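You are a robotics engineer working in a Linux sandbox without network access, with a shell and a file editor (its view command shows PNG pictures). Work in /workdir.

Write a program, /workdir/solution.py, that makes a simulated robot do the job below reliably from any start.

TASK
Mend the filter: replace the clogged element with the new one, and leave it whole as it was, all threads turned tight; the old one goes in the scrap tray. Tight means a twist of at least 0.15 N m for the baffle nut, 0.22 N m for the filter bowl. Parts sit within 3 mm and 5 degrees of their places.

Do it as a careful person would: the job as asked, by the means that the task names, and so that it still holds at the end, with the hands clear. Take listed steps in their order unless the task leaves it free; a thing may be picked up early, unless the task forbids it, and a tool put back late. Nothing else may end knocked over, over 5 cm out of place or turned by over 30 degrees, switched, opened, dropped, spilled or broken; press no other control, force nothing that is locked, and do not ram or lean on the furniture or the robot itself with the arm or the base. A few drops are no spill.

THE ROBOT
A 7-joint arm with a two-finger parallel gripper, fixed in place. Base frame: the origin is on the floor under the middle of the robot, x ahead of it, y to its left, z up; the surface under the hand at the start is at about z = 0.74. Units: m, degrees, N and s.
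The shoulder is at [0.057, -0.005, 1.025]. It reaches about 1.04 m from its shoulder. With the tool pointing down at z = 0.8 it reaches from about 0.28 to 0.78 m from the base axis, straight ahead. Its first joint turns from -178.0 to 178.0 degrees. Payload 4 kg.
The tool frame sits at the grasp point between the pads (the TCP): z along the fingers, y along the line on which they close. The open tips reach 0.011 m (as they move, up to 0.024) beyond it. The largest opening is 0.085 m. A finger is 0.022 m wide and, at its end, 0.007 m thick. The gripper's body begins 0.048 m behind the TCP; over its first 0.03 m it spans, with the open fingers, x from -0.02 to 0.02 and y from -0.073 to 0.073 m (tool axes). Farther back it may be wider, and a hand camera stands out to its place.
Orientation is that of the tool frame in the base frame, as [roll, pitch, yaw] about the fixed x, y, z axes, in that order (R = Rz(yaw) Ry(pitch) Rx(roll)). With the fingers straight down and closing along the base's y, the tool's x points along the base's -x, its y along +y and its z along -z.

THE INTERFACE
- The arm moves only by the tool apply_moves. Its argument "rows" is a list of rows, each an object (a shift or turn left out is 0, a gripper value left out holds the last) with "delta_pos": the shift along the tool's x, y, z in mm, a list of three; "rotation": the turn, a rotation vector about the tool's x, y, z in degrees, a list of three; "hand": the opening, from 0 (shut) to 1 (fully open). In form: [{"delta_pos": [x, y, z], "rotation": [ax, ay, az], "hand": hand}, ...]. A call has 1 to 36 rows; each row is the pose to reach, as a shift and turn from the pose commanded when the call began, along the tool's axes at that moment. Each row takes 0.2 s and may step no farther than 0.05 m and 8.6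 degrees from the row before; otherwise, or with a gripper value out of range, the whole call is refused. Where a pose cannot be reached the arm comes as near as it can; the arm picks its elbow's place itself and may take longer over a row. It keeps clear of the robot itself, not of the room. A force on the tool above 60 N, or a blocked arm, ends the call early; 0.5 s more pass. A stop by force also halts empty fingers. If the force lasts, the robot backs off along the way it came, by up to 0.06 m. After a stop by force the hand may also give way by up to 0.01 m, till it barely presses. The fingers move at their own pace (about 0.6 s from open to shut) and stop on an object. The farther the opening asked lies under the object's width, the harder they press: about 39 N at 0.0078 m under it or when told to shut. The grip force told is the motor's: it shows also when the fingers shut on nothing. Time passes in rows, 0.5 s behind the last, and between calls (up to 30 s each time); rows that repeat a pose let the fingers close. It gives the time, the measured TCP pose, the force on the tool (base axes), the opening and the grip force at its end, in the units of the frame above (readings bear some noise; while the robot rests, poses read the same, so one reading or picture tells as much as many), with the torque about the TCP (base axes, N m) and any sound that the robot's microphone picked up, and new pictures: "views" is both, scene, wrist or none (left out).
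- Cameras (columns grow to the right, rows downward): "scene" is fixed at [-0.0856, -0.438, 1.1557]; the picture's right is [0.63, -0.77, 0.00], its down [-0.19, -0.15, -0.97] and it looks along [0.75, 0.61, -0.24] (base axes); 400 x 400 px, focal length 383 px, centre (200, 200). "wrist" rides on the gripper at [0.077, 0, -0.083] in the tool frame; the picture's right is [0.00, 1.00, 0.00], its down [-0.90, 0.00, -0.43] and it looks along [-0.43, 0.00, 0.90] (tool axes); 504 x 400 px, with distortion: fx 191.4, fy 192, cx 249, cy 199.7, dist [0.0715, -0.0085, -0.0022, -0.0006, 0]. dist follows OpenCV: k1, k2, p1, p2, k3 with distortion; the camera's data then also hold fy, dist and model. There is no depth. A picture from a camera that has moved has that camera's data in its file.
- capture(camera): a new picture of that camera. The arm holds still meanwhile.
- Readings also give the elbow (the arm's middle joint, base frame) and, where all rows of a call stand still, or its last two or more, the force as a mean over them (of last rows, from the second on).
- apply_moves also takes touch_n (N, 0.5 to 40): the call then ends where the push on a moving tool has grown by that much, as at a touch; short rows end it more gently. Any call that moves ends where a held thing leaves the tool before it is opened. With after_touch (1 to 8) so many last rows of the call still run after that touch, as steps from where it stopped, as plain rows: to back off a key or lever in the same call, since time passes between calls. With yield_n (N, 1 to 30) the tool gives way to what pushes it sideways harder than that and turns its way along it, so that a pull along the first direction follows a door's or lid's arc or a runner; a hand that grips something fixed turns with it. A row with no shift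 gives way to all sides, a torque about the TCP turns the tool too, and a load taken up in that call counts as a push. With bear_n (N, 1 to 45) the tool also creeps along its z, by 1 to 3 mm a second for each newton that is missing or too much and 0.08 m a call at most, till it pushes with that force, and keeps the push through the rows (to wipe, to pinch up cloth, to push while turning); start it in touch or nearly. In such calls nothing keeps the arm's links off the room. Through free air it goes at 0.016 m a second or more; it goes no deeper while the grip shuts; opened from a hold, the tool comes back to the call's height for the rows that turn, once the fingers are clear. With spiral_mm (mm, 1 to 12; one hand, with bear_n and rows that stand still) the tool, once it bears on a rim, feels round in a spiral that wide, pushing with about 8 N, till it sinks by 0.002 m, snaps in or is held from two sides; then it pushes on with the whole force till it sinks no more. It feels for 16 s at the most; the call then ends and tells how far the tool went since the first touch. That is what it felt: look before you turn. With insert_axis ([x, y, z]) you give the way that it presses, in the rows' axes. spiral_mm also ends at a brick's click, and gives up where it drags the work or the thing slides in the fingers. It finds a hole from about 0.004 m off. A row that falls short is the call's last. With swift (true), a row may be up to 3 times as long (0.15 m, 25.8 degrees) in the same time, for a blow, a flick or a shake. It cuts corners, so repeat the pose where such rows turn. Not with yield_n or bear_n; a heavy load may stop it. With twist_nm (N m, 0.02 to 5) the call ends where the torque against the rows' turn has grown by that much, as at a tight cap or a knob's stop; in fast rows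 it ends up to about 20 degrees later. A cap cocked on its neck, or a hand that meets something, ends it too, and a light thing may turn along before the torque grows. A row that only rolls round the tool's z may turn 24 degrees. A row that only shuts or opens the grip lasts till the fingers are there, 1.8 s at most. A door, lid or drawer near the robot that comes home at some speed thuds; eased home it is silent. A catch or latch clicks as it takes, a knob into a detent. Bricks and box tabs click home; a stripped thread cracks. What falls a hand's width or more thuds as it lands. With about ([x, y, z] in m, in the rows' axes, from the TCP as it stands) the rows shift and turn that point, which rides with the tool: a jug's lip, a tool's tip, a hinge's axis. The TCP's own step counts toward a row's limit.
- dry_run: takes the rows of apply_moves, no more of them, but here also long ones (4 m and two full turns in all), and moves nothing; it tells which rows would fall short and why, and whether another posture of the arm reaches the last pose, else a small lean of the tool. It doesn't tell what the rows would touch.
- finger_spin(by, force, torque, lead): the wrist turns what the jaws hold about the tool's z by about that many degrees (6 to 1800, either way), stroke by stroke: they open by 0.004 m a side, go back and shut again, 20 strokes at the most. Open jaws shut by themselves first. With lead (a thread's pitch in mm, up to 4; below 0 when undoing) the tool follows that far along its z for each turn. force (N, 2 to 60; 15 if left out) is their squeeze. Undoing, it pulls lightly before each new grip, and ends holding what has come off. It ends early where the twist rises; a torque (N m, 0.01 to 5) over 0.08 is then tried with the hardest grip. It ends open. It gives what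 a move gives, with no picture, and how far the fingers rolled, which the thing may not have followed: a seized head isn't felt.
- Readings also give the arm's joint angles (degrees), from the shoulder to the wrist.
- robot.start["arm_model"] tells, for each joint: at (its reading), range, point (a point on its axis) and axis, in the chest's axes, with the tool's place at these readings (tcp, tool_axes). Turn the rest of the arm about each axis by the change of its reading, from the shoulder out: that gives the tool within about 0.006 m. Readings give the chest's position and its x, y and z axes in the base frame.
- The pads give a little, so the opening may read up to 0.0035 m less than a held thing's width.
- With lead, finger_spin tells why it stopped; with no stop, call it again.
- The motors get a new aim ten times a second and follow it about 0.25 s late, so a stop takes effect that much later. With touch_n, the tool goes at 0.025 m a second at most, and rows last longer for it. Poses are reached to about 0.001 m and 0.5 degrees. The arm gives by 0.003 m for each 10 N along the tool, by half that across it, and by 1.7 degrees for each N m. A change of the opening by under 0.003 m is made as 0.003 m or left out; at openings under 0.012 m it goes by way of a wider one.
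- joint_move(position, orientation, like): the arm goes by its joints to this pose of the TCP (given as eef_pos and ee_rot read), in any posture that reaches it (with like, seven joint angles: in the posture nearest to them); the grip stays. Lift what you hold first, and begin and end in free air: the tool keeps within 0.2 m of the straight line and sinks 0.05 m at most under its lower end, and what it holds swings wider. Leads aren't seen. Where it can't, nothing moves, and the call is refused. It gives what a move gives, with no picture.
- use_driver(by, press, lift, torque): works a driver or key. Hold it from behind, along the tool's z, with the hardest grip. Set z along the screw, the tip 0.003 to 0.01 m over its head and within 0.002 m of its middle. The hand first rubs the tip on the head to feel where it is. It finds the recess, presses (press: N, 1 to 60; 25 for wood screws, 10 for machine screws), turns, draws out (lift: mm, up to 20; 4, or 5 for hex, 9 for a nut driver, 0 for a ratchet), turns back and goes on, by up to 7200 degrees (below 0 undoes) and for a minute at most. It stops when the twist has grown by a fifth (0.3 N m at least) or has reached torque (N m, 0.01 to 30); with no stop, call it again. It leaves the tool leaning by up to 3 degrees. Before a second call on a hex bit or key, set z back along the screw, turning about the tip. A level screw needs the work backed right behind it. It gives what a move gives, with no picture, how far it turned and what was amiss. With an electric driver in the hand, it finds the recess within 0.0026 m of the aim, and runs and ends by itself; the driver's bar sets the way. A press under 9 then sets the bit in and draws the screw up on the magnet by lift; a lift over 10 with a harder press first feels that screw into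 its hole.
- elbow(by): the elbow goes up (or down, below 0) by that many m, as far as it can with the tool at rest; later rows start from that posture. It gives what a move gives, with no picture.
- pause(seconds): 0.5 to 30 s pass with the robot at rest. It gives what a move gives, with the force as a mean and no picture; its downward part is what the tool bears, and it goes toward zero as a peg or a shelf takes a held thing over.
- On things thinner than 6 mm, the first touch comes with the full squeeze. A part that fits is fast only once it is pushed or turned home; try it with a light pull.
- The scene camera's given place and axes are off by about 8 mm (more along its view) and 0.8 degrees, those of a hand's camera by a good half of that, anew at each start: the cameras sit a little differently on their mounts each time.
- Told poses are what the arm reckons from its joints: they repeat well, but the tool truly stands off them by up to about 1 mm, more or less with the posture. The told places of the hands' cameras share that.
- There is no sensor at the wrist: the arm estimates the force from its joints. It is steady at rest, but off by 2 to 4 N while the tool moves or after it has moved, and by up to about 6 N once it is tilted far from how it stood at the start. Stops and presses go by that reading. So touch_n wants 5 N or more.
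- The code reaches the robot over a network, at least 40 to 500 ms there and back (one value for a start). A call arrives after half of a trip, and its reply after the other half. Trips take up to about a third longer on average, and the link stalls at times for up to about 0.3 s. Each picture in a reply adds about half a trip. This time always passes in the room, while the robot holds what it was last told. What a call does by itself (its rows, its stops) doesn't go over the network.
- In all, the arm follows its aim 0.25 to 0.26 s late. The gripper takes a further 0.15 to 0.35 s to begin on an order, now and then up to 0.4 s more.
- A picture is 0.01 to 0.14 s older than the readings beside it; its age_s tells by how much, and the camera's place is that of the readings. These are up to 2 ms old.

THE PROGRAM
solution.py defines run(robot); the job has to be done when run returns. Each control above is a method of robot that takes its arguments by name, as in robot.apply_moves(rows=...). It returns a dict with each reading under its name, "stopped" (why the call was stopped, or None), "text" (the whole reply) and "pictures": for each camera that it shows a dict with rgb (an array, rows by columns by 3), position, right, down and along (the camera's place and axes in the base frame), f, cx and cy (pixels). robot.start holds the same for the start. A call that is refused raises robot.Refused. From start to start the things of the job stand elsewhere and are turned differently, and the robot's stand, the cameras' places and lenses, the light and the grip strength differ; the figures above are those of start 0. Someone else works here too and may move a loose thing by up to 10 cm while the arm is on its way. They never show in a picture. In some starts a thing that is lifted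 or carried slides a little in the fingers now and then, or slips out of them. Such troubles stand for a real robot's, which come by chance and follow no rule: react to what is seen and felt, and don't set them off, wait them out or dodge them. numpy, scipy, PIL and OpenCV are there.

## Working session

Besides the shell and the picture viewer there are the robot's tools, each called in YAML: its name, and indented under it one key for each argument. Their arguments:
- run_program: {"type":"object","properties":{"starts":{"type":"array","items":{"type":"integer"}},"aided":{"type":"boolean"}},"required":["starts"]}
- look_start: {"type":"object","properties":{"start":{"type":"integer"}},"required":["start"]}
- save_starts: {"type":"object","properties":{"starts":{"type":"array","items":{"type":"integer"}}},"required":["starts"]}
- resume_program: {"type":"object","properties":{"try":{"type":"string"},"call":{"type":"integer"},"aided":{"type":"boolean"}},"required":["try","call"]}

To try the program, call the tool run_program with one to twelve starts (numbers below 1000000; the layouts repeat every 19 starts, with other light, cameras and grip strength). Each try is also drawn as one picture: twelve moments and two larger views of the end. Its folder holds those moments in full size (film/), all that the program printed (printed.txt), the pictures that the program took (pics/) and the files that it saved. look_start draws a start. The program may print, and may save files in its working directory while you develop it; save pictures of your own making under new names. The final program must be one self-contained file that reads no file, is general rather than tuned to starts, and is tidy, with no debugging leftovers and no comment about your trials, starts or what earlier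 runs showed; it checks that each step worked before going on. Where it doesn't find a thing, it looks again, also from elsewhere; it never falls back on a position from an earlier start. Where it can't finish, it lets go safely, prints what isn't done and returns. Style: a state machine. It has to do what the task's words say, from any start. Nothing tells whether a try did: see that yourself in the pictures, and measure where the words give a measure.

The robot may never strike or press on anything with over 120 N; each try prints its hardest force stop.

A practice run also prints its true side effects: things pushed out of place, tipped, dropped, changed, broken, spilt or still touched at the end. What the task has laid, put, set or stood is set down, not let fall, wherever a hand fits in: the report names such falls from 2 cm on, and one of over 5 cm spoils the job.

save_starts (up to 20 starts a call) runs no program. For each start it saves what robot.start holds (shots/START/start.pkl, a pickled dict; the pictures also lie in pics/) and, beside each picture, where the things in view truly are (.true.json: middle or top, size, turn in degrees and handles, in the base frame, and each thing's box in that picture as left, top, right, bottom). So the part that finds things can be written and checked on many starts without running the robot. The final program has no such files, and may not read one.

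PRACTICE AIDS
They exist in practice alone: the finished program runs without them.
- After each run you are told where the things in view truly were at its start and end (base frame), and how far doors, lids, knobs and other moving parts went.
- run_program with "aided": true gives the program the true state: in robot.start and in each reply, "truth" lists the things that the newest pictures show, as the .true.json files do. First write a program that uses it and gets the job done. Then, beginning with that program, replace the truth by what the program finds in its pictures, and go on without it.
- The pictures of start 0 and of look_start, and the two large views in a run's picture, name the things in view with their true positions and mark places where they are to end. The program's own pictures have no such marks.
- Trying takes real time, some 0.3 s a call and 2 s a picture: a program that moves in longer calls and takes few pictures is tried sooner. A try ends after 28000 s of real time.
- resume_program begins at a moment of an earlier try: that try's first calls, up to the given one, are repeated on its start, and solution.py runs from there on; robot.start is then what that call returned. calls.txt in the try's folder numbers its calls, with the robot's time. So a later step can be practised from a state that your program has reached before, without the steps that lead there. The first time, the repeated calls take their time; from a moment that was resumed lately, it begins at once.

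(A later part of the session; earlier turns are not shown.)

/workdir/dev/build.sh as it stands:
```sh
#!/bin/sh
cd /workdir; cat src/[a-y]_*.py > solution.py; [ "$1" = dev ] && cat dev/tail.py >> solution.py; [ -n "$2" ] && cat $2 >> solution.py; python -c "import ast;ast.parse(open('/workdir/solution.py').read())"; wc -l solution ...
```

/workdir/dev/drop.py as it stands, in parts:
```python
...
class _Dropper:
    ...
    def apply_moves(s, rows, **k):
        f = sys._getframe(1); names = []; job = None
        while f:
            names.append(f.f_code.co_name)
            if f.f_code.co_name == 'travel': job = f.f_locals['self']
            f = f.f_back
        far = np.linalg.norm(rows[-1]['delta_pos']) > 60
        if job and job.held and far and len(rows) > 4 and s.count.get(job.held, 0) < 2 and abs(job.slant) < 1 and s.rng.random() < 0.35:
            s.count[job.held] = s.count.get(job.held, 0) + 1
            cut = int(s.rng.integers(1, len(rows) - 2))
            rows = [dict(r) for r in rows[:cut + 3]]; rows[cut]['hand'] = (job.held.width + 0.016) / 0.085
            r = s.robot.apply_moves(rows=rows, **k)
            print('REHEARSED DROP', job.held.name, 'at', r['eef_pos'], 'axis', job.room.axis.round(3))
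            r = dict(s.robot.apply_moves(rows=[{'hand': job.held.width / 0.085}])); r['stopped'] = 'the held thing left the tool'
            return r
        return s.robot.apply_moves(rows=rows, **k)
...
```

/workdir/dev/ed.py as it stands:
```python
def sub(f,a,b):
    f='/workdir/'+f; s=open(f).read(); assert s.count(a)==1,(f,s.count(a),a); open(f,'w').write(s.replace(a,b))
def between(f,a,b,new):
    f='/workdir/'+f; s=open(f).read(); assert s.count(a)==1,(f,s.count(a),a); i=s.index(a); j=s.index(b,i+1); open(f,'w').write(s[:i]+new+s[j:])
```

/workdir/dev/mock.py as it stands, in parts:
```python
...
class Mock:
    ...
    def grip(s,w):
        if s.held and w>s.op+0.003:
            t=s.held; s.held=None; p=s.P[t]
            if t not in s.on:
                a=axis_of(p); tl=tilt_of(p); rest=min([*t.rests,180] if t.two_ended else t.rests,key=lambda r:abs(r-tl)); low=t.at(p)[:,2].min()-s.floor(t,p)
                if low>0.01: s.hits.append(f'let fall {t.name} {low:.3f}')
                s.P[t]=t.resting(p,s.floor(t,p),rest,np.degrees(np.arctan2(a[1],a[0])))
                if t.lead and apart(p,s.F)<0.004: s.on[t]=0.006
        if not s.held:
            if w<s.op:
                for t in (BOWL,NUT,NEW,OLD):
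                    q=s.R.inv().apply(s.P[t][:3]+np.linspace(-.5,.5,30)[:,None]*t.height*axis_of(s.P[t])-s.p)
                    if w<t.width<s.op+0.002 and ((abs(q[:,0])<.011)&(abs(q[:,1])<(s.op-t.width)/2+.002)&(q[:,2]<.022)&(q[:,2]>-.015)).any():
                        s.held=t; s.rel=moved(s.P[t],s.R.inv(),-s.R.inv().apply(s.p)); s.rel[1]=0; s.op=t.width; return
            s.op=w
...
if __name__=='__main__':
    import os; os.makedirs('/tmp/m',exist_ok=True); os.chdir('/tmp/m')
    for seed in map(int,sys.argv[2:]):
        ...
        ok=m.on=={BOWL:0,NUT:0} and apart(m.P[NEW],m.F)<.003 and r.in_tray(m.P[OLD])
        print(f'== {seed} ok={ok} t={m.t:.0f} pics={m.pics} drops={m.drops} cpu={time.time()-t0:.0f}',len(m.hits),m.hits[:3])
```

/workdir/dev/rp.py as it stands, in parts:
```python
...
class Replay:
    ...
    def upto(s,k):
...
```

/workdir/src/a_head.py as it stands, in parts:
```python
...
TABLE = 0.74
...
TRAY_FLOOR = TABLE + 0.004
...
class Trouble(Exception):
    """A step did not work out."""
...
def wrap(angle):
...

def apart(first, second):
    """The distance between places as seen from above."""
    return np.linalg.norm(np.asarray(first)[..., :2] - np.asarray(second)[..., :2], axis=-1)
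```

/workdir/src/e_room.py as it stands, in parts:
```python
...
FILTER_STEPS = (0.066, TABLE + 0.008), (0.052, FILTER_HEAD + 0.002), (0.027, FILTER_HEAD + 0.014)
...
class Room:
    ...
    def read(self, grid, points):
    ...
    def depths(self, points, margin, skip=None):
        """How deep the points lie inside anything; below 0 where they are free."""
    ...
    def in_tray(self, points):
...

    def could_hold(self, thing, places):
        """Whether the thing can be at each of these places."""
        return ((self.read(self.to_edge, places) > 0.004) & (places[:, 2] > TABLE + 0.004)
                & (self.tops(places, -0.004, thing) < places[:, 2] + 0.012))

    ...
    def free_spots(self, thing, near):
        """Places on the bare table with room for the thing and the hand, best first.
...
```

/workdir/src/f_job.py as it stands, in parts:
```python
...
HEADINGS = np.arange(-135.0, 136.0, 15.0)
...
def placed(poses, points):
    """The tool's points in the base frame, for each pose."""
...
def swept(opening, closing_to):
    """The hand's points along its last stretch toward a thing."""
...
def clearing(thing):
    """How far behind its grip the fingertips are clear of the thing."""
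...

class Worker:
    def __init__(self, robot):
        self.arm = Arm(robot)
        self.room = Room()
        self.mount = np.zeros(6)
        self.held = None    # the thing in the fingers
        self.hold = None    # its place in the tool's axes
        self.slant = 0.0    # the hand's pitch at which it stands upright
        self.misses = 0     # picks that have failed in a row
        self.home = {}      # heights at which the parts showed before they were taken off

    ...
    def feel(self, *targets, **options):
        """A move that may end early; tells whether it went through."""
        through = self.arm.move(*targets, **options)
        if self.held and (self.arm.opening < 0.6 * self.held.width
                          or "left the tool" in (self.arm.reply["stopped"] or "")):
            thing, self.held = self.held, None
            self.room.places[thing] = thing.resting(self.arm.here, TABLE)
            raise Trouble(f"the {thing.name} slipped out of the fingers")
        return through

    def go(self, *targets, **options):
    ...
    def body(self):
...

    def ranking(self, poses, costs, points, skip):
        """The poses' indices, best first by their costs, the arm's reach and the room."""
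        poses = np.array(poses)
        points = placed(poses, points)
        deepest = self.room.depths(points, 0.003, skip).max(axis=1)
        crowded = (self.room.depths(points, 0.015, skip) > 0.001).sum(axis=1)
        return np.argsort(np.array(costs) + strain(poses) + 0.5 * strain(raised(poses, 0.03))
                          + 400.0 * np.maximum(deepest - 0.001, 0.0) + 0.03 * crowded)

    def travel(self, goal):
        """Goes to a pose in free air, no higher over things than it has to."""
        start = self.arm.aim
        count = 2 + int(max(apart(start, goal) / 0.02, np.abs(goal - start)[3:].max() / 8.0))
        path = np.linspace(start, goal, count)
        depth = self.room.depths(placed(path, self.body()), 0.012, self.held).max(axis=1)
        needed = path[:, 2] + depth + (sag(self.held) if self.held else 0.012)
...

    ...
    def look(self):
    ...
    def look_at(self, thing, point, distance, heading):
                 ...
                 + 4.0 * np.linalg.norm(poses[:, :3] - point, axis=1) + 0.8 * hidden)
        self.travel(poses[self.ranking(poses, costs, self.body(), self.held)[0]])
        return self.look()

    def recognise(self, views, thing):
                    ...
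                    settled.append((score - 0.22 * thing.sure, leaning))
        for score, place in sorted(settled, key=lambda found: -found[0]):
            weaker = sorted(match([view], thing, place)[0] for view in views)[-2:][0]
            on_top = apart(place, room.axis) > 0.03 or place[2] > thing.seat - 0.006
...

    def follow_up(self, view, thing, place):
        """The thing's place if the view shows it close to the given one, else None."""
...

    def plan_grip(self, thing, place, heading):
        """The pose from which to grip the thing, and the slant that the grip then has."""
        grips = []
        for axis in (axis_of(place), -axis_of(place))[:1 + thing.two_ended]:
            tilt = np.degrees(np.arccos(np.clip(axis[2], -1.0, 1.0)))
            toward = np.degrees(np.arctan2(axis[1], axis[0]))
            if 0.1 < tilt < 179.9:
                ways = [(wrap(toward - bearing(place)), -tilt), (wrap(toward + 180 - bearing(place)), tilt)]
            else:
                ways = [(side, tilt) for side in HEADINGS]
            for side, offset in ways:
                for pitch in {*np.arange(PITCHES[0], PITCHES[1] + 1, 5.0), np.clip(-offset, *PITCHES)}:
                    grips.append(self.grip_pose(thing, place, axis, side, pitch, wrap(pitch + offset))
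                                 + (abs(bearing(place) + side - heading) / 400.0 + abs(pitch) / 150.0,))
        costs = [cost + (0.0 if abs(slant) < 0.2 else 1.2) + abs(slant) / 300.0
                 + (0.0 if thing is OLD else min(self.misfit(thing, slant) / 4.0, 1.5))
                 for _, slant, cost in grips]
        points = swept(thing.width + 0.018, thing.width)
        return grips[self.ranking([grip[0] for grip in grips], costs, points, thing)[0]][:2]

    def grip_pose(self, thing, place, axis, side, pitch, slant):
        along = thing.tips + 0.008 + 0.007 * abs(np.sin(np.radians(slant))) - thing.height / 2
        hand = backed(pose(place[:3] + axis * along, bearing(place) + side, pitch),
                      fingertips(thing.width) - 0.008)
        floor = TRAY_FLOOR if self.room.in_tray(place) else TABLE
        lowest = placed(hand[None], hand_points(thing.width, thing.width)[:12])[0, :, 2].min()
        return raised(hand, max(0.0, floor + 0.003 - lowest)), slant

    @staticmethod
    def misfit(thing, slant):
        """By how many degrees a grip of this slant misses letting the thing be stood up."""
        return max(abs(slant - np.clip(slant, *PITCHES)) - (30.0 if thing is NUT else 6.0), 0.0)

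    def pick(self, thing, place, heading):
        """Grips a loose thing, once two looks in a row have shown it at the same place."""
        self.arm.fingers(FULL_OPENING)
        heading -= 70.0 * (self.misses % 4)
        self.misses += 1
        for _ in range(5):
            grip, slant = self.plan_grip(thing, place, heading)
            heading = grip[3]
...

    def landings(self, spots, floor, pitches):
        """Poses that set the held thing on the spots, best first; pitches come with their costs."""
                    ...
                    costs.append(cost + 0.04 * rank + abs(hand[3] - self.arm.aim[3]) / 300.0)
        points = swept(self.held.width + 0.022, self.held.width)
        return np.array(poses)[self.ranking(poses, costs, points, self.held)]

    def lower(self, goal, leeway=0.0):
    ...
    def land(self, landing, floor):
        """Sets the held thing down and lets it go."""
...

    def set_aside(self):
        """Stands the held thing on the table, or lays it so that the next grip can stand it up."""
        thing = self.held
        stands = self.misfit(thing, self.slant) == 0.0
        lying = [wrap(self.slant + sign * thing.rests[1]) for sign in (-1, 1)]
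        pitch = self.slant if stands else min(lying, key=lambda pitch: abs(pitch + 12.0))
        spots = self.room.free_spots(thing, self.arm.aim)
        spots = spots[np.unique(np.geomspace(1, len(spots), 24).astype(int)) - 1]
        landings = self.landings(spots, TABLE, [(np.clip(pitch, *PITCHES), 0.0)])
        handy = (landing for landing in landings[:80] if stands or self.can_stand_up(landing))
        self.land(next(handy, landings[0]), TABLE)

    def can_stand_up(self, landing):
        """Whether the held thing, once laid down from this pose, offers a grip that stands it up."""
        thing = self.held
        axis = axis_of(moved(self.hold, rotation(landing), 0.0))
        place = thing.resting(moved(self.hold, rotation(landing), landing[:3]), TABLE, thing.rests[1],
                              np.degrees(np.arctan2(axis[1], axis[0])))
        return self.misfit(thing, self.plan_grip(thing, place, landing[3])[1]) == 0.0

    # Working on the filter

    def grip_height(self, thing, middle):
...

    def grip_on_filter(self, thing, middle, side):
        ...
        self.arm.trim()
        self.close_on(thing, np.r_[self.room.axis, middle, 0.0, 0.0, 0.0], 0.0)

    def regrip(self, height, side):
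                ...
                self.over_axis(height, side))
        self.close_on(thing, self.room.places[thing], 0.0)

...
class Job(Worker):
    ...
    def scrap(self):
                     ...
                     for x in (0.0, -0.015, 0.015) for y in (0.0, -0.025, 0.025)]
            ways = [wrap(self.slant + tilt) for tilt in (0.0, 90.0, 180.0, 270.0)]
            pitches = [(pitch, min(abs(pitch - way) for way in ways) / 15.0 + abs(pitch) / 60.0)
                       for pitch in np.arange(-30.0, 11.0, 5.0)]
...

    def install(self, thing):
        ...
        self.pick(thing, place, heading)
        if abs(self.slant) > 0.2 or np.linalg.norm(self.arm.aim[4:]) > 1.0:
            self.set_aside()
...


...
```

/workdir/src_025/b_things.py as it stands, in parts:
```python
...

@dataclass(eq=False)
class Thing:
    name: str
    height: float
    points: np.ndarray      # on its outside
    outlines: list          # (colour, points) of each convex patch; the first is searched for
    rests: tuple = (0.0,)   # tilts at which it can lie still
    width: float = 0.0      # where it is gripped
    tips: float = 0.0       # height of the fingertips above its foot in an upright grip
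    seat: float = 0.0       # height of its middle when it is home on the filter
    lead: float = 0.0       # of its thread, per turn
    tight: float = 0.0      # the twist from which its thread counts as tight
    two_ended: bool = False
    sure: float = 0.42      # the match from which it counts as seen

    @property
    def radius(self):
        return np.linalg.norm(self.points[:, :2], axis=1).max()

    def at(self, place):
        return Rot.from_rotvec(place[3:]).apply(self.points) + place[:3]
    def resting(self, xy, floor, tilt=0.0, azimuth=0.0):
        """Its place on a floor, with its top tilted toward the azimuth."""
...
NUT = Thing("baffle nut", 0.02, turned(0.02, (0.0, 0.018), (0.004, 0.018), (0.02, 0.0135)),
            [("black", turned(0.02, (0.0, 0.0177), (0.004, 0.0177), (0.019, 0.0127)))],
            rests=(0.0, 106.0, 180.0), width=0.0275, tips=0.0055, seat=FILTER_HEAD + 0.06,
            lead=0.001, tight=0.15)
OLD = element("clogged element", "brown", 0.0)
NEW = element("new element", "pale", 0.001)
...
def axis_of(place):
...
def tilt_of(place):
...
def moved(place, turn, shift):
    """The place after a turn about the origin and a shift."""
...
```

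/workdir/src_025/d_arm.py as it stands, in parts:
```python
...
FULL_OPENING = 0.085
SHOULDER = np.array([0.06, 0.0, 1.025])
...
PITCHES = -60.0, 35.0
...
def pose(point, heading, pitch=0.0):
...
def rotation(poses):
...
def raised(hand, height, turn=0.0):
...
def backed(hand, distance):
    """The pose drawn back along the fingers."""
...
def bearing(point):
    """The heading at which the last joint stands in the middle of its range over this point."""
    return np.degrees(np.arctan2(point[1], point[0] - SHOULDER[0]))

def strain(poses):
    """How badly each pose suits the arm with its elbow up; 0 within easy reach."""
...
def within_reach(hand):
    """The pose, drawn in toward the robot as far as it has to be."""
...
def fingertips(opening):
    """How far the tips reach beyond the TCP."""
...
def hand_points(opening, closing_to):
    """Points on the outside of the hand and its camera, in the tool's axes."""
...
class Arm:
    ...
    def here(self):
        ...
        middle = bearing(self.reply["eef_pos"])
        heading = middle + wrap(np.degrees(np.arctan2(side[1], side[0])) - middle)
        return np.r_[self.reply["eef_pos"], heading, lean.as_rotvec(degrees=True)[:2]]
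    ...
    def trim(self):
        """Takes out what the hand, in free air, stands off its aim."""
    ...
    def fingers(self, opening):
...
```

```bash
cd /workdir/dev; python - <<'E'
from ed import *
F='src/f_job.py'
# look-alikes
sub(F,"""        for score, place in sorted(settled, key=lambda found: -found[0]):
""","""        if thing is NEW:    # the filter's base and the leaflet are just as pale
            settled = [(score - 0.15 * room.by_fixture(place), place) for score, place in settled]
        for score, place in sorted(settled, key=lambda found: -found[0]):
""")
sub('src/e_room.py','''    def could_hold(self''','''    def by_fixture(self, place):
        """Whether the place is at the foot of the filter or of a wall."""
        return (0.03 < apart(place, self.axis) < FILTER_STEPS[0][0]
                or self.read(self.into_wall, place[None])[0] > -0.025)

    def could_hold(self''')
# grips
sub(F,'''class Worker:
''','''@dataclass
class Grip:
    hand: np.ndarray    # the pose in which it is taken
    width: float
    slant: float        # the hand's pitch at which the thing then stands; None in a grip by its ends

    @property
    def square(self):
        """Whether the thing's axis runs along the fingers."""
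        return self.slant is not None and abs(self.slant) < 0.2

    def misfit(self, thing):
        """By how many degrees the grip misses letting the thing be stood up."""
        if self.slant is None:
            return 90.0
        return max(abs(self.slant - np.clip(self.slant, *PITCHES)) - (30.0 if thing is NUT else 6.0), 0.0)


class Worker:
''')
sub(F,"""        self.slant = 0.0    # the hand's pitch at which it stands upright
""","""        self.grip = None    # how it was gripped
""")
sub(F,"self.arm.opening < 0.6 * self.held.width","self.arm.opening < 0.6 * self.grip.width")
between(F,"    def plan_grip(self","    def landings(self",'''    def plan_grip(self, thing, place, heading):
        """The best way to grip the thing: one that lets it be stood up, if there is room for that."""
        plans = []
        for grips in (self.side_grips(thing, place), self.end_grips(thing, place)):
            costs = [abs(grip.hand[3] - heading) / 400.0 + np.linalg.norm(grip.hand[4:]) / 150.0
                     + (0.0 if grip.square else 1.2 + abs(180.0 if grip.slant is None else grip.slant) / 300.0)
                     + (0.0 if thing is OLD else min(grip.misfit(thing) / 4.0, 1.5)) for grip in grips]
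            if grips:
                points = swept(grips[0].width + 0.018, grips[0].width)
                plans += zip(self.rate([grip.hand for grip in grips], costs, points, thing), grips)
        return min(plans, key=lambda plan: plan[0])[1]

    def side_grips(self, thing, place):
        """Grips across the thing's axis."""
        grips = []
        for axis in (axis_of(place), -axis_of(place))[:1 + thing.two_ended]:
            tilt = np.degrees(np.arccos(np.clip(axis[2], -1.0, 1.0)))
            toward = azimuth_of(axis) - bearing(place)
            if 0.1 < tilt < 179.9:
                ways = [(wrap(toward), -tilt), (wrap(toward + 180.0), tilt)]
            else:
                ways = [(side, tilt) for side in HEADINGS]
            for side, offset in ways:
                for pitch in {*np.arange(PITCHES[0], PITCHES[1] + 1, 5.0), np.clip(-offset, *PITCHES)}:
                    slant = wrap(pitch + offset)
                    along = thing.tips + 0.008 + 0.007 * abs(np.sin(np.radians(slant))) - thing.height / 2
                    hand = pose(place[:3] + axis * along, bearing(place) + side, pitch)
                    grips.append(Grip(self.pads_at(hand, thing.width), thing.width, slant))
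        return grips

    def end_grips(self, thing, place):
        """Grips on the two ends of a short thing that lies on its side."""
        if thing.height > FULL_OPENING - 0.024 or abs(tilt_of(place) - 90.0) > 20.0:
            return []
        toward = azimuth_of(axis_of(place)) - bearing(place)
        return [Grip(self.pads_at(pose(place[:3], bearing(place) + wrap(toward + turn), pitch), thing.height),
                     thing.height, None)
                for turn in (-90.0, 90.0) for pitch in np.arange(PITCHES[0], PITCHES[1] + 1, 5.0)]

    def pads_at(self, hand, width):
        """The pose that has the ends of the pads where this one has the TCP, clear of the floor."""
        floor = TRAY_FLOOR if self.room.in_tray(hand) else TABLE
        hand = backed(hand, fingertips(width) - 0.008)
        lowest = placed(hand[None], hand_points(width, width)[:12])[0, :, 2].min()
        return raised(hand, max(0.0, floor + 0.003 - lowest))

    def opening_for(self, thing, grip):
        """The widest opening, up to an ample one, with which the fingers fit in round the thing."""
        for spare in (0.024, 0.017, 0.01):
            points = placed(grip.hand[None], swept(grip.width + spare, grip.width))
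            if self.room.depths(points, 0.003, thing).max() < 0.001:
                break
        return grip.width + spare

    def pick(self, thing, place, heading):
        """Grips a loose thing, once two looks in a row have shown it at the same place."""
        self.arm.fingers(FULL_OPENING)
        heading -= 70.0 * (self.misses % 4)
        self.misses += 1
        for _ in range(5):
            grip = self.plan_grip(thing, place, heading)
            heading = grip.hand[3]
            self.travel(backed(grip.hand, clearing(thing) if tilt_of(place) < 30.0 else 0.06))
            self.arm.trim()
            seen = self.follow_up(self.look(), thing, place)
            if seen is None:
                break
            shift, place = seen[:3] - place[:3], seen
            self.room.places[thing] = seen
            if np.linalg.norm(shift) < 0.003:
                grip.hand[:3] += shift
                self.arm.fingers(self.opening_for(thing, grip))
                self.go(backed(grip.hand, 0.025))
                self.go(grip.hand, step=0.005, touch_n=9.0)
                self.arm.trim()
                return self.close_on(thing, place, grip)
        raise Trouble(f"the {thing.name} has moved")

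    def close_on(self, thing, place, grip):
        back = rotation(self.arm.aim).inv()
        if not -0.005 < self.arm.fingers(0.0) - grip.width < (0.004 if grip.square else 0.012):
            raise Trouble(f"the fingers did not get a proper grip on the {thing.name}")
        self.held, self.grip, self.misses = thing, grip, 0
        self.hold = moved(place, back, -back.apply(self.arm.aim[:3]))
        self.hold[1] = 0.0

    def release(self):
        """Opens the fingers, notes where the thing is left, and draws back from it."""
        thing, hand = self.held, self.arm.here
        self.held = None
        self.arm.fingers(self.grip.width + 0.022)
        self.room.places[thing] = moved(self.hold, rotation(hand), hand[:3])
        self.go(within_reach(backed(self.arm.aim, clearing(thing) + 0.01)))
        self.arm.fingers(FULL_OPENING)

''')
between(F,"    def ranking(self","    def travel(self, goal):",'''    def rate(self, poses, costs, points, skip):
        """The poses' costs, with more for straining the arm or bringing its points near anything."""
        poses = np.array(poses)
        points = placed(poses, points)
        deepest = self.room.depths(points, 0.003, skip).max(axis=1)
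        crowded = (self.room.depths(points, 0.015, skip) > 0.001).sum(axis=1)
        return (np.array(costs) + strain(poses) + 0.5 * strain(raised(poses, 0.03))
                + 400.0 * np.maximum(deepest - 0.001, 0.0) + 0.03 * crowded)

''')
sub(F,"poses[self.ranking(poses, costs, self.body(), self.held)[0]]","poses[self.rate(poses, costs, self.body(), self.held).argmin()]")
sub(F,"""        points = swept(self.held.width + 0.022, self.held.width)
        return np.array(poses)[self.ranking(poses, costs, points, self.held)]
""","""        points = swept(self.grip.width + 0.022, self.grip.width)
        return np.array(poses)[self.rate(poses, costs, points, self.held).argsort()]
""")
between(F,"    def set_aside(self):","    # Working on the filter",'''    def set_aside(self):
        """Stands the held thing on the table, or lays it so that the next grip can stand it up."""
        thing, pitch = self.held, self.grip.slant
        stands = self.grip.misfit(thing) == 0.0
        if pitch is None:
            pitch = 0.0
        elif not stands:
            pitch = min((wrap(pitch + sign * thing.rests[1]) for sign in (-1, 1)),
                        key=lambda lying: abs(lying - np.mean(PITCHES)))
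        spots = self.room.free_spots(thing, self.arm.aim)
        spots = spots[np.unique(np.geomspace(1, len(spots), 24).astype(int)) - 1]
        landings = self.landings(spots, TABLE, [(np.clip(pitch, *PITCHES), 0.0)])
        handy = (landing for landing in landings[:80] if stands or self.can_stand_up(landing))
        self.land(next(handy, landings[0]), TABLE)

    def can_stand_up(self, landing):
        """Whether the held thing, once laid down from this pose, offers a grip that stands it up."""
        thing, place = self.held, moved(self.hold, rotation(landing), landing[:3])
        place = thing.resting(place, TABLE, thing.rests[1], azimuth_of(axis_of(place)))
        return self.plan_grip(thing, place, landing[3]).misfit(thing) == 0.0

''')
sub(F,"""        self.close_on(thing, np.r_[self.room.axis, middle, 0.0, 0.0, 0.0], 0.0)
""","""        self.close_on(thing, np.r_[self.room.axis, middle, 0.0, 0.0, 0.0], Grip(grip, thing.width, 0.0))
""")
sub(F,"self.close_on(thing, self.room.places[thing], 0.0)","self.close_on(thing, self.room.places[thing], self.grip)")
sub(F,"""            ways = [wrap(self.slant + tilt) for tilt in (0.0, 90.0, 180.0, 270.0)]
""","""            ways = [wrap((self.grip.slant or 0.0) + tilt) for tilt in (0.0, 90.0, 180.0, 270.0)]
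""")
sub(F,"if abs(self.slant) > 0.2 or np.linalg","if not self.grip.square or np.linalg")
sub('src/a_head.py','''def apart(first''','''def azimuth_of(vector):
    return np.degrees(np.arctan2(vector[1], vector[0]))


def apart(first''')
sub('src/d_arm.py',"return np.degrees(np.arctan2(point[1], point[0] - SHOULDER[0]))","return azimuth_of(point[:2] - SHOULDER[:2])")
sub('src/d_arm.py',"wrap(np.degrees(np.arctan2(side[1], side[0])) - middle)","wrap(azimuth_of(side) - middle)")
sub('dev/drop.py',"abs(job.slant) < 1","job.grip.square")
# mock: grips by the ends
sub('dev/mock.py',"""                    if w<t.width<s.op+0.002 and""","""                    c=s.R.inv().apply(s.P[t][:3]-s.p)
                    if abs(s.R.inv().apply(axis_of(s.P[t]))[1])>0.9:
                        if w<t.height<s.op and abs(c[0])<.012 and abs(c[1])<(s.op-t.height)/2+.002 and -.01<c[2]<.025:
                            s.held=t; s.rel=moved(s.P[t],s.R.inv(),-s.R.inv().apply(s.p)); s.rel[1]=0; s.op=t.height; print('   (end grip)'); return
                    elif w<t.width<s.op+0.002 and""")
sub('dev/mock.py',"os.makedirs('/tmp/m',exist_ok=True); os.chdir('/tmp/m')","os.makedirs('/tmp/m'+sys.argv[2],exist_ok=True); os.chdir('/tmp/m'+sys.argv[2])")
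E
sh build.sh dev; python - <<'E'
exec(open('/workdir/dev/rp.py').read())
for d,k,t in (('026_start401',24,OLD),('026_start401',30,OLD),('026_start408',25,NEW),('026_start409',23,OLD),('026_start405',25,OLD)):
    R=Replay(d); w=R.upto(k); p=w.room.places[t]; g=w.plan_grip(t,p,0.0)
    print(d,k,p.round(3),tilt_of(p).round(),g.hand.round(3),g.width,g.slant,w.opening_for(t,g), w.room.depths(placed(g.hand[None],swept(w.opening_for(t,g),g.width)),0.003,t).max())
E
export OMP_NUM_THREADS=1 OPENBLAS_NUM_THREADS=1; (timeout 500 python mock.py 0.03 14 23 24 25 26 > /tmp/mo1.txt 2>&1 &); timeout 500 python mock.py 0.03 27 28 29 30 31 > /tmp/mo2.txt 2>&1; sleep 20; grep -hv "slipped out" /tmp/mo[12].txt | cut -c1-200
```

```text
1253 solution.py
026_start401 24 [ 0.708  0.096  0.754  1.019  1.319 -1.019] 90.0 [  0.701   0.121   0.766 -75.387 -53.221 -13.876] 0.029 35.0 0.039 0.03933442912177898
026_start401 30 [ 0.711  0.058  0.754 -1.477  1.01   1.477] 90.0 [  0.702   0.081   0.769 -68.729 -32.616 -12.697] 0.029 55.00000000000003 0.039 0.0074254386713301646
026_start408 25 [ 0.65   0.109  0.754 -1.792  0.692  1.792] 90.0 [ 0.65   0.109  0.768 47.795  0.     0.   ] 0.05 None 0.07400000000000001 -0.00649999999999995
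026_start409 23 [ 0.812  0.118  0.754 -0.534  1.504  0.534] 90.0 [ 7.96000e-01  1.05000e-01  7.69000e-01 -1.40942e+02  1.26020e+01
 -1.55300e+01] 0.029 -70.00000000000003 0.053000000000000005 -0.0032202374571304038
026_start405 25 [ 0.634  0.028  0.773 -0.213  0.529 -0.167] 33.0 [ 0.641  0.03   0.8   17.027  0.     0.   ] 0.029 -32.63303157808946 0.039 0.005958363782346376
[96]    (mock drop baffle nut [ 0.695 -0.321] 106 )
[153]    (mock drop new element [ 0.674 -0.092] 90 )
[167]    (end grip)
[169]    (mock drop new element [ 0.58  -0.022] 0 )
[204]    (mock drop baffle nut [ 0.701 -0.312] 106 )
[221]    (mock drop baffle nut [ 0.715 -0.328] 180 )
[239]    (mock drop baffle nut [ 0.681 -0.335] 0 )
[257]    (mock drop baffle nut [ 0.558 -0.128] 106 )
[273]    (end grip)
[275]    (mock drop baffle nut [ 0.557 -0.138] 106 )
[291] tighten the nut: the fingers did not get a proper grip on the baffle nut
[309]    (mock drop baffle nut [0.68  0.001] 180 )
[325]    (mock drop baffle nut [0.685 0.013] 180 )
[378]    (mock drop baffle nut [0.749 0.16 ] 180 )
[396]    (mock drop baffle nut [0.726 0.127] 106 )
[429]    (mock drop baffle nut [ 0.798 -0.193] 106 )
[444]    (end grip)
[482]    (mock drop baffle nut [ 0.675 -0.334] 180 )
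[504] Not done: tighten the nut, tighten the bowl
== 14 ok=False t=952 pics=91 drops=14 cpu=29 4 ['hit 0.004 at [ 0.672 -0.096  0.772]', 'hit 0.008 at [ 0.672 -0.096  0.768]', 'hit 0.008 at [ 0.672 -0.096  0.768]']
[48]    (mock drop filter bowl [ 0.676 -0.235] 92 )
[131]    (mock drop baffle nut [ 0.659 -0.01 ] 106 )
[146]    (end grip)
[324]    (mock drop filter bowl [ 0.764 -0.225] 92 )
[377]    (mock drop filter bowl [ 0.651 -0.296] 0 )
[393]    (mock drop filter bowl [ 0.658 -0.328] 92 )
[411]    (mock drop filter bowl [ 0.693 -0.306] 0 )
[429]    (mock drop filter bowl [ 0.734 -0.29 ] 0 )
[499] The filter is mended.
== 23 ok=True t=904 pics=82 drops=7 cpu=33 2 ['hit 0.054 at [ 0.66  -0.292  0.817]', 'hit 0.024 at [ 0.66  -0.292  0.847]']
[224]    (mock drop filter bowl [ 0.609 -0.355] 0 )
[242]    (mock drop filter bowl [ 0.611 -0.311] 0 )
[294] The filter is mended.
== 24 ok=True t=544 pics=41 drops=2 cpu=12 0 []
[96]    (mock drop baffle nut [0.712 0.027] 106 )
[110]    (end grip)
[130]    (mock drop baffle nut [0.686 0.019] 106 )
[144]    (end grip)
[199]    (mock drop clogged element [ 0.711 -0.019] 0 )
[325]    (mock drop filter bowl [ 0.541 -0.234] 92 )
[395] The filter is mended.
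== 25 ok=True t=703 pics=63 drops=4 cpu=17 0 []
[112]    (mock drop clogged element [0.57  0.045] 0 )
[156]    (mock drop new element [0.443 0.013] 0 )
[190]    (mock drop baffle nut [0.595 0.022] 106 )
[205]    (end grip)
[207]    (mock drop baffle nut [0.602 0.041] 106 )
[344] The filter is mended.
== 26 ok=True t=636 pics=51 drops=4 cpu=13 0 []
[48]    (mock drop filter bowl [ 0.594 -0.267] 92 )
[133]    (mock drop baffle nut [ 0.582 -0.006] 106 )
[169]    (mock drop baffle nut [ 0.64  -0.034] 0 )
[209]    (mock drop new element [0.759 0.112] 90 )
[241]    (mock drop new element [ 0.767 -0.066] 90 )
[259]    (mock drop new element [0.841 0.104] 90 )
[311]    (mock drop baffle nut [ 0.735 -0.058] 106 )
[343]    (mock drop baffle nut [0.704 0.148] 106 )
[461]    (mock drop filter bowl [ 0.696 -0.252] 0 )
[479]    (mock drop filter bowl [ 0.72 -0.25] 0 )
[533] The filter is mended.
== 27 ok=False t=988 pics=86 drops=10 cpu=29 0 []
[48]    (mock drop filter bowl [ 0.681 -0.328] 92 )
[274] The filter is mended.
== 28 ok=True t=521 pics=38 drops=1 cpu=9 0 []
[48]    (mock drop filter bowl [ 0.449 -0.218] 92 )
[64]    (mock drop filter bowl [ 0.463 -0.204] 0 )
[152]    (mock drop new element [ 0.501 -0.117] 0 )
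[186]    (mock drop baffle nut [ 0.514 -0.107] 180 )
[204]    (mock drop baffle nut [ 0.492 -0.099] 106 )
[218]    (end grip)
[220]    (mock drop baffle nut [ 0.611 -0.118] 106 )
[338]    (mock drop filter bowl [ 0.61  -0.328] 92 )
[390]    (mock drop filter bowl [ 0.565 -0.381] 92 )
[478] The filter is mended.
== 29 ok=True t=886 pics=76 drops=8 cpu=29 0 []
[257] The filter is mended.
== 30 ok=True t=488 pics=34 drops=0 cpu=6 0 []
[48]    (mock drop filter bowl [ 0.625 -0.231] 92 )
[168]    (mock drop new element [ 0.578 -0.031] 90 )
[204]    (mock drop new element [0.658 0.094] 0 )
[220]    (mock drop new element [0.725 0.137] 0 )
[236]    (mock drop new element [ 0.77  -0.062] 90 )
[254]    (mock drop new element [0.646 0.152] 0 )
[270]    (mock drop new element [ 0.557 -0.006] 90 )
[321]    (mock drop baffle nut [ 0.78  -0.129] 180 )
[346]    (mock drop baffle nut [ 0.829 -0.074] 0 )
[363]    (mock drop baffle nut [ 0.729 -0.02 ] 180 )
[379]    (mock drop baffle nut [0.672 0.033] 0 )
[395]    (mock drop baffle nut [0.642 0.012] 106 )
[549] The filter is mended.
== 31 ok=False t=1014 pics=90 drops=12 cpu=29 0 []
```

```bash
cd /workdir/dev; python - <<'E'
from ed import *
sub('dev/mock.py',"len(m.hits),m.hits[:3])","len(m.hits),m.hits[:3],'' if ok else ({t.name:v for t,v in m.on.items()},{t.name:p[:3].round(3).tolist() for t,p in m.P.items()},m.F))")
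E
export OMP_NUM_THREADS=1 OPENBLAS_NUM_THREADS=1; (timeout 500 python mock.py 0.03 27 > /tmp/mo1.txt 2>&1; timeout 500 python mock.py 0.03 23 >> /tmp/mo1.txt 2>&1) & timeout 500 python mock.py 0.03 31 > /tmp/mo2.txt 2>&1; wait; grep -h "^==" /tmp/mo[12].txt; grep -n -B12 -A6 "66[0-9]\.[0-9], -29[12]\.[0-9], 81[67]" /tmp/m23/log.txt | cut -c1-130 | head -60
```

```text
== 27 ok=False t=988 pics=86 drops=10 cpu=36 0 [] ({'baffle nut': np.float64(0.0), 'filter bowl': np.float64(0.0)}, {'filter bowl': [0.668, -0.148, 0.846], 'baffle nut': [0.668, -0.148, 0.852], 'clogged element': [0.656, 0.054, 0.769], 'new element': [0.668, -0.151, 0.817], 'scrap tray': [0.656, 0.054, 0.758]}, array([ 0.668, -0.148]))
== 23 ok=True t=904 pics=82 drops=7 cpu=36 2 ['hit 0.054 at [ 0.66  -0.292  0.817]', 'hit 0.024 at [ 0.66  -0.292  0.847]'] 
== 31 ok=False t=1014 pics=90 drops=12 cpu=36 0 [] ({'baffle nut': np.float64(0.0), 'filter bowl': np.float64(0.0)}, {'filter bowl': [0.668, -0.098, 0.846], 'baffle nut': [0.668, -0.098, 0.852], 'clogged element': [0.771, 0.04, 0.769], 'new element': [0.668, -0.101, 0.817], 'scrap tray': [0.771, 0.04, 0.758]}, array([ 0.668, -0.098]))
411-400 712 look<look_at<locate [655.2, -246.4, 980.0, -142.5, -0.0, -0.0] SHOT67 {}
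412-401 716 travel<look_at<locate [658.9, -327.7, 931.5, -28.7, -0.0, 0.0] F[0, 0, 0] Tz0 op0.085 g0 j[0, 0, 0, 0, 0] 
413-402 716 look<look_at<locate [658.9, -327.7, 931.5, -28.7, -0.0, 0.0] SHOT68 {}
414-403 717 fingers<pick<install [658.9, -327.7, 931.5, -28.7, -0.0, 0.0] F[0, 0, 0] Tz0 op0.085 g0 j[0, 0, 0, 0, 0] 
415-404 719 travel<pick<install [668.0, -332.4, 840.6, -27.4, -0.0, 0.0] F[0, 0, 0] Tz0 op0.085 g0 j[0, 0, 0, 0, 0] 
416-405 719 look<pick<install [668.0, -332.4, 840.6, -27.4, -0.0, 0.0] SHOT69 {}
417-406 720 fingers<pick<install [668.0, -332.4, 840.6, -27.4, -0.0, 0.0] F[0, 0, 0] Tz0 op0.078 g0 j[0, 0, 0, 0, 0] 
418-407 721 pick<install [668.0, -332.5, 805.6, -27.4, -0.0, 0.0] F[0, 0, 0] Tz0 op0.078 g0 j[0, 0, 0, 0, 0] 
419-408 723 pick<install [668.0, -332.5, 780.6, -27.4, -0.0, 0.0] F[0, 0, 0] Tz0 op0.078 g0 j[0, 0, 0, 0, 0] 
420-409 724 fingers<close_on<pick [668.0, -332.5, 780.6, -27.4, -0.0, 0.0] F[0, 0, 0] Tz0 op0.054 g0 j[0, 0, 0, 0, 0] 
421-410 726 travel<land<set_aside [668.0, -332.5, 816.6, -27.4, -0.0, 0.0] F[0, 0, 0] Tz0 op0.054 g0 j[0, 0, 0, 0, 0] 
422->>>    (mock drop filter bowl [ 0.693 -0.306] 0 )
423:411 728 travel<land<set_aside [660.5, -291.9, 816.6, -83.3, -0.0, 0.0] F[0, 0, 0] Tz0 op0.0 g0 j[0, 0, 0, 0, 0] ['the held thi
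424->>> tighten the bowl: the filter bowl slipped out of the fingers
425:412 729 fingers<let_go [660.5, -291.9, 816.6, -83.3, -0.0, 0.0] F[0, 0, 0] Tz0 op0.022 g0 j[0, 0, 0, 0, 0] 
426-413 730 let_go [660.5, -291.9, 906.6, -83.3, -0.0, 0.0] F[0, 0, 0] Tz0 op0.022 g0 j[0, 0, 0, 0, 0] 
427-414 731 fingers<let_go [660.5, -291.9, 906.6, -83.3, -0.0, 0.0] F[0, 0, 0] Tz0 op0.085 g0 j[0, 0, 0, 0, 0] 
428-415 737 travel<look_at<locate [660.5, -291.9, 937.0, 94.1, -0.0, 0.0] F[0, 0, 0] Tz0 op0.085 g0 j[0, 0, 0, 0, 0] 
429-416 737 look<look_at<locate [660.5, -291.9, 937.0, 94.1, -0.0, 0.0] SHOT70 {}
430-417 745 travel<look_at<locate [683.6, -269.7, 948.3, -46.7, -11.7, -0.9] F[0, 0, 0] Tz0 op0.085 g0 j[0, 0, 0, 0, 0] 
431-418 748 travel<look_at<locate [690.0, -263.6, 951.4, -85.8, -15.0, -1.1] F[0, 0, 0] Tz0 op0.085 g0 j[0, 0, 0, 0, 0] 
```

```bash
cd /workdir/dev; awk '/put_on<install/{c++} {L[NR]=$0} END{}' /tmp/m27/log.txt; n=$(grep -n "lower<put_on" /tmp/m27/log.txt | head -1 | cut -d: -f1); sed -n "$((n-32)),$((n+10))p" /tmp/m27/log.txt | cut -c1-120
```

```text
263 476 travel<look_at<locate [731.5, 58.3, 880.0, 95.0, -0.0, 0.0] F[0, 0, 0] Tz0 op0.085 g0 j[0, 0, 0, 0, 0] 
264 476 look<look_at<locate [731.5, 58.3, 880.0, 95.0, -0.0, 0.0] SHOT48 {}
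265 483 travel<look_at<locate [812.8, 116.4, 884.9, -22.5, -5.7, -13.9] F[0, 0, 0] Tz0 op0.085 g0 j[0, 0, 0, 0, 0] 
266 483 look<look_at<locate [812.8, 116.4, 884.9, -22.5, -5.7, -13.9] SHOT49 {}
267 484 fingers<pick<install [812.8, 116.4, 884.9, -22.5, -5.7, -13.9] F[0, 0, 0] Tz0 op0.085 g0 j[0, 0, 0, 0, 0] 
268 492 travel<pick<install [791.1, 112.2, 836.8, 118.4, -4.6, -28.9] F[0, 0, 0] Tz0 op0.085 g0 j[0, 0, 0, 0, 0] 
269 496 travel<pick<install [782.7, 110.5, 818.0, 173.2, -4.2, -34.8] F[0, 0, 0] Tz0 op0.085 g0 j[0, 0, 0, 0, 0] 
270 496 look<pick<install [782.7, 110.5, 818.0, 173.2, -4.2, -34.8] SHOT50 {}
271 497 fingers<pick<install [782.7, 110.5, 818.0, 173.2, -4.2, -34.8] F[0, 0, 0] Tz0 op0.039 g0 j[0, 0, 0, 0, 0] 
272 498 pick<install [801.1, 108.3, 789.4, 173.2, -4.2, -34.8] F[0, 0, 0] Tz0 op0.039 g0 j[0, 0, 0, 0, 0] 
273 500 pick<install [815.3, 106.6, 768.9, 173.2, -4.2, -34.8] F[0, 0, 0] Tz0 op0.039 g0 j[0, 0, 0, 0, 0] 
274 501 fingers<close_on<pick [815.3, 106.6, 768.9, 173.2, -4.2, -34.8] F[0, 0, 0] Tz0 op0.029 g0 j[0, 0, 0, 0, 0] 
275 503 travel<land<set_aside [815.3, 106.6, 803.5, 173.2, -4.2, -34.8] F[0, 0, 0] Tz0 op0.029 g0 j[0, 0, 0, 0, 0] 
276 508 travel<land<set_aside [680.9, 195.6, 816.9, 93.7, 54.9, 3.6] F[0, 0, 0] Tz0 op0.029 g0 j[0, 0, 0, 0, 0] 
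277 508 land<set_aside<install [680.9, 195.6, 816.9, 93.7, 54.9, 3.6] SHOT51 {}
278 511 lower<land<set_aside [680.9, 195.6, 790.5, 93.7, 54.9, 3.6] F[0, 0, 0] Tz0 op0.029 g0 j[0, 0, 0, 0, 0] ['the for
279 512 fingers<release<land [680.9, 195.6, 790.5, 93.7, 54.9, 3.6] F[0, 0, 0] Tz0 op0.051000000000000004 g0 j[0, 0, 0, 
280 513 release<land<set_aside [683.5, 156.4, 818.0, 93.7, 54.9, 3.6] F[0, 0, 0] Tz0 op0.051000000000000004 g0 j[0, 0, 0
281 514 fingers<release<land [683.5, 156.4, 818.0, 93.7, 54.9, 3.6] F[0, 0, 0] Tz0 op0.085 g0 j[0, 0, 0, 0, 0] 
282 516 travel<look_at<locate [680.0, 210.0, 880.0, 93.7, -0.0, 0.0] F[0, 0, 0] Tz0 op0.085 g0 j[0, 0, 0, 0, 0] 
283 516 look<look_at<locate [680.0, 210.0, 880.0, 93.7, -0.0, 0.0] SHOT52 {}
284 517 fingers<pick<install [680.0, 210.0, 880.0, 93.7, -0.0, 0.0] F[0, 0, 0] Tz0 op0.085 g0 j[0, 0, 0, 0, 0] 
285 519 travel<pick<install [679.8, 212.1, 827.9, 93.9, -0.0, 0.0] F[0, 0, 0] Tz0 op0.085 g0 j[0, 0, 0, 0, 0] 
286 519 look<pick<install [679.8, 212.1, 827.9, 93.9, -0.0, 0.0] SHOT53 {}
287 520 fingers<pick<install [679.8, 212.1, 827.9, 93.9, -0.0, 0.0] F[0, 0, 0] Tz0 op0.053000000000000005 g0 j[0, 0, 0, 
288 521 pick<install [679.8, 213.1, 814.9, 93.9, -0.0, 0.0] F[0, 0, 0] Tz0 op0.053000000000000005 g0 j[0, 0, 0, 0, 0] 
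289 523 pick<install [679.8, 213.1, 789.9, 93.9, -0.0, 0.0] F[0, 0, 0] Tz0 op0.053000000000000005 g0 j[0, 0, 0, 0, 0] 
290 524 fingers<close_on<pick [679.8, 213.1, 789.9, 93.9, -0.0, 0.0] F[0, 0, 0] Tz0 op0.029 g0 j[0, 0, 0, 0, 0] 
291 525 travel<put_on<install [679.8, 213.1, 817.9, 93.9, -0.0, 0.0] F[0, 0, 0] Tz0 op0.029 g0 j[0, 0, 0, 0, 0] 
292 533 travel<put_on<install [669.5, -103.6, 925.9, 93.9, -0.0, 0.0] F[0, 0, 0] Tz0 op0.029 g0 j[0, 0, 0, 0, 0] 
293 535 travel<put_on<install [668.0, -148.0, 934.9, 93.9, -0.0, 0.0] F[0, 0, 0] Tz0 op0.029 g0 j[0, 0, 0, 0, 0] 
294 535 put_on<install [668.0, -148.0, 934.9, 93.9, -0.0, 0.0] SHOT54 {}
295 542 lower<put_on<install [668.0, -148.0, 841.9, 93.9, -0.0, 0.0] F[0, 0, 0] Tz0 op0.029 g0 j[0, 0, 0, 0, 0] ['the fo
296 543 fingers<release<install [668.0, -148.0, 841.9, 93.9, -0.0, 0.0] F[0, 0, 0] Tz0 op0.051000000000000004 g0 j[0, 0,
297 544 release<install [668.0, -148.0, 889.9, 93.9, -0.0, 0.0] F[0, 0, 0] Tz0 op0.051000000000000004 g0 j[0, 0, 0, 0, 0
298 545 fingers<release<install [668.0, -148.0, 889.9, 93.9, -0.0, 0.0] F[0, 0, 0] Tz0 op0.085 g0 j[0, 0, 0, 0, 0] 
299 547 travel<height_on_filter<install [668.0, -148.0, 887.0, 76.3, 0.0, 0.0] F[0, 0, 0] Tz0 op0.085 g0 j[0, 0, 0, 0, 0
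300 547 look<height_on_filter<install [668.0, -148.0, 887.0, 76.3, 0.0, 0.0] SHOT55 {}
301 549 travel<look_at<locate [640.1, -33.5, 850.0, 86.7, 0.0, 0.0] F[0, 0, 0] Tz0 op0.085 g0 j[0, 0, 0, 0, 0] 
302 549 look<look_at<locate [640.1, -33.5, 850.0, 86.7, 0.0, 0.0] SHOT56 {}
303 550 fingers<pick<install [640.1, -33.5, 850.0, 86.7, 0.0, 0.0] F[0, 0, 0] Tz0 op0.085 g0 j[0, 0, 0, 0, 0] 
304 552 travel<pick<install [640.1, -33.5, 798.0, 56.7, 0.0, 0.0] F[0, 0, 0] Tz0 op0.085 g0 j[0, 0, 0, 0, 0] 
305 552 look<pick<install [640.1, -33.5, 798.0, 56.7, 0.0, 0.0] SHOT57 {}
```

```bash
cd /workdir/dev; sh build.sh dev dev/drop.py
```

```text
1279 solution.py
```

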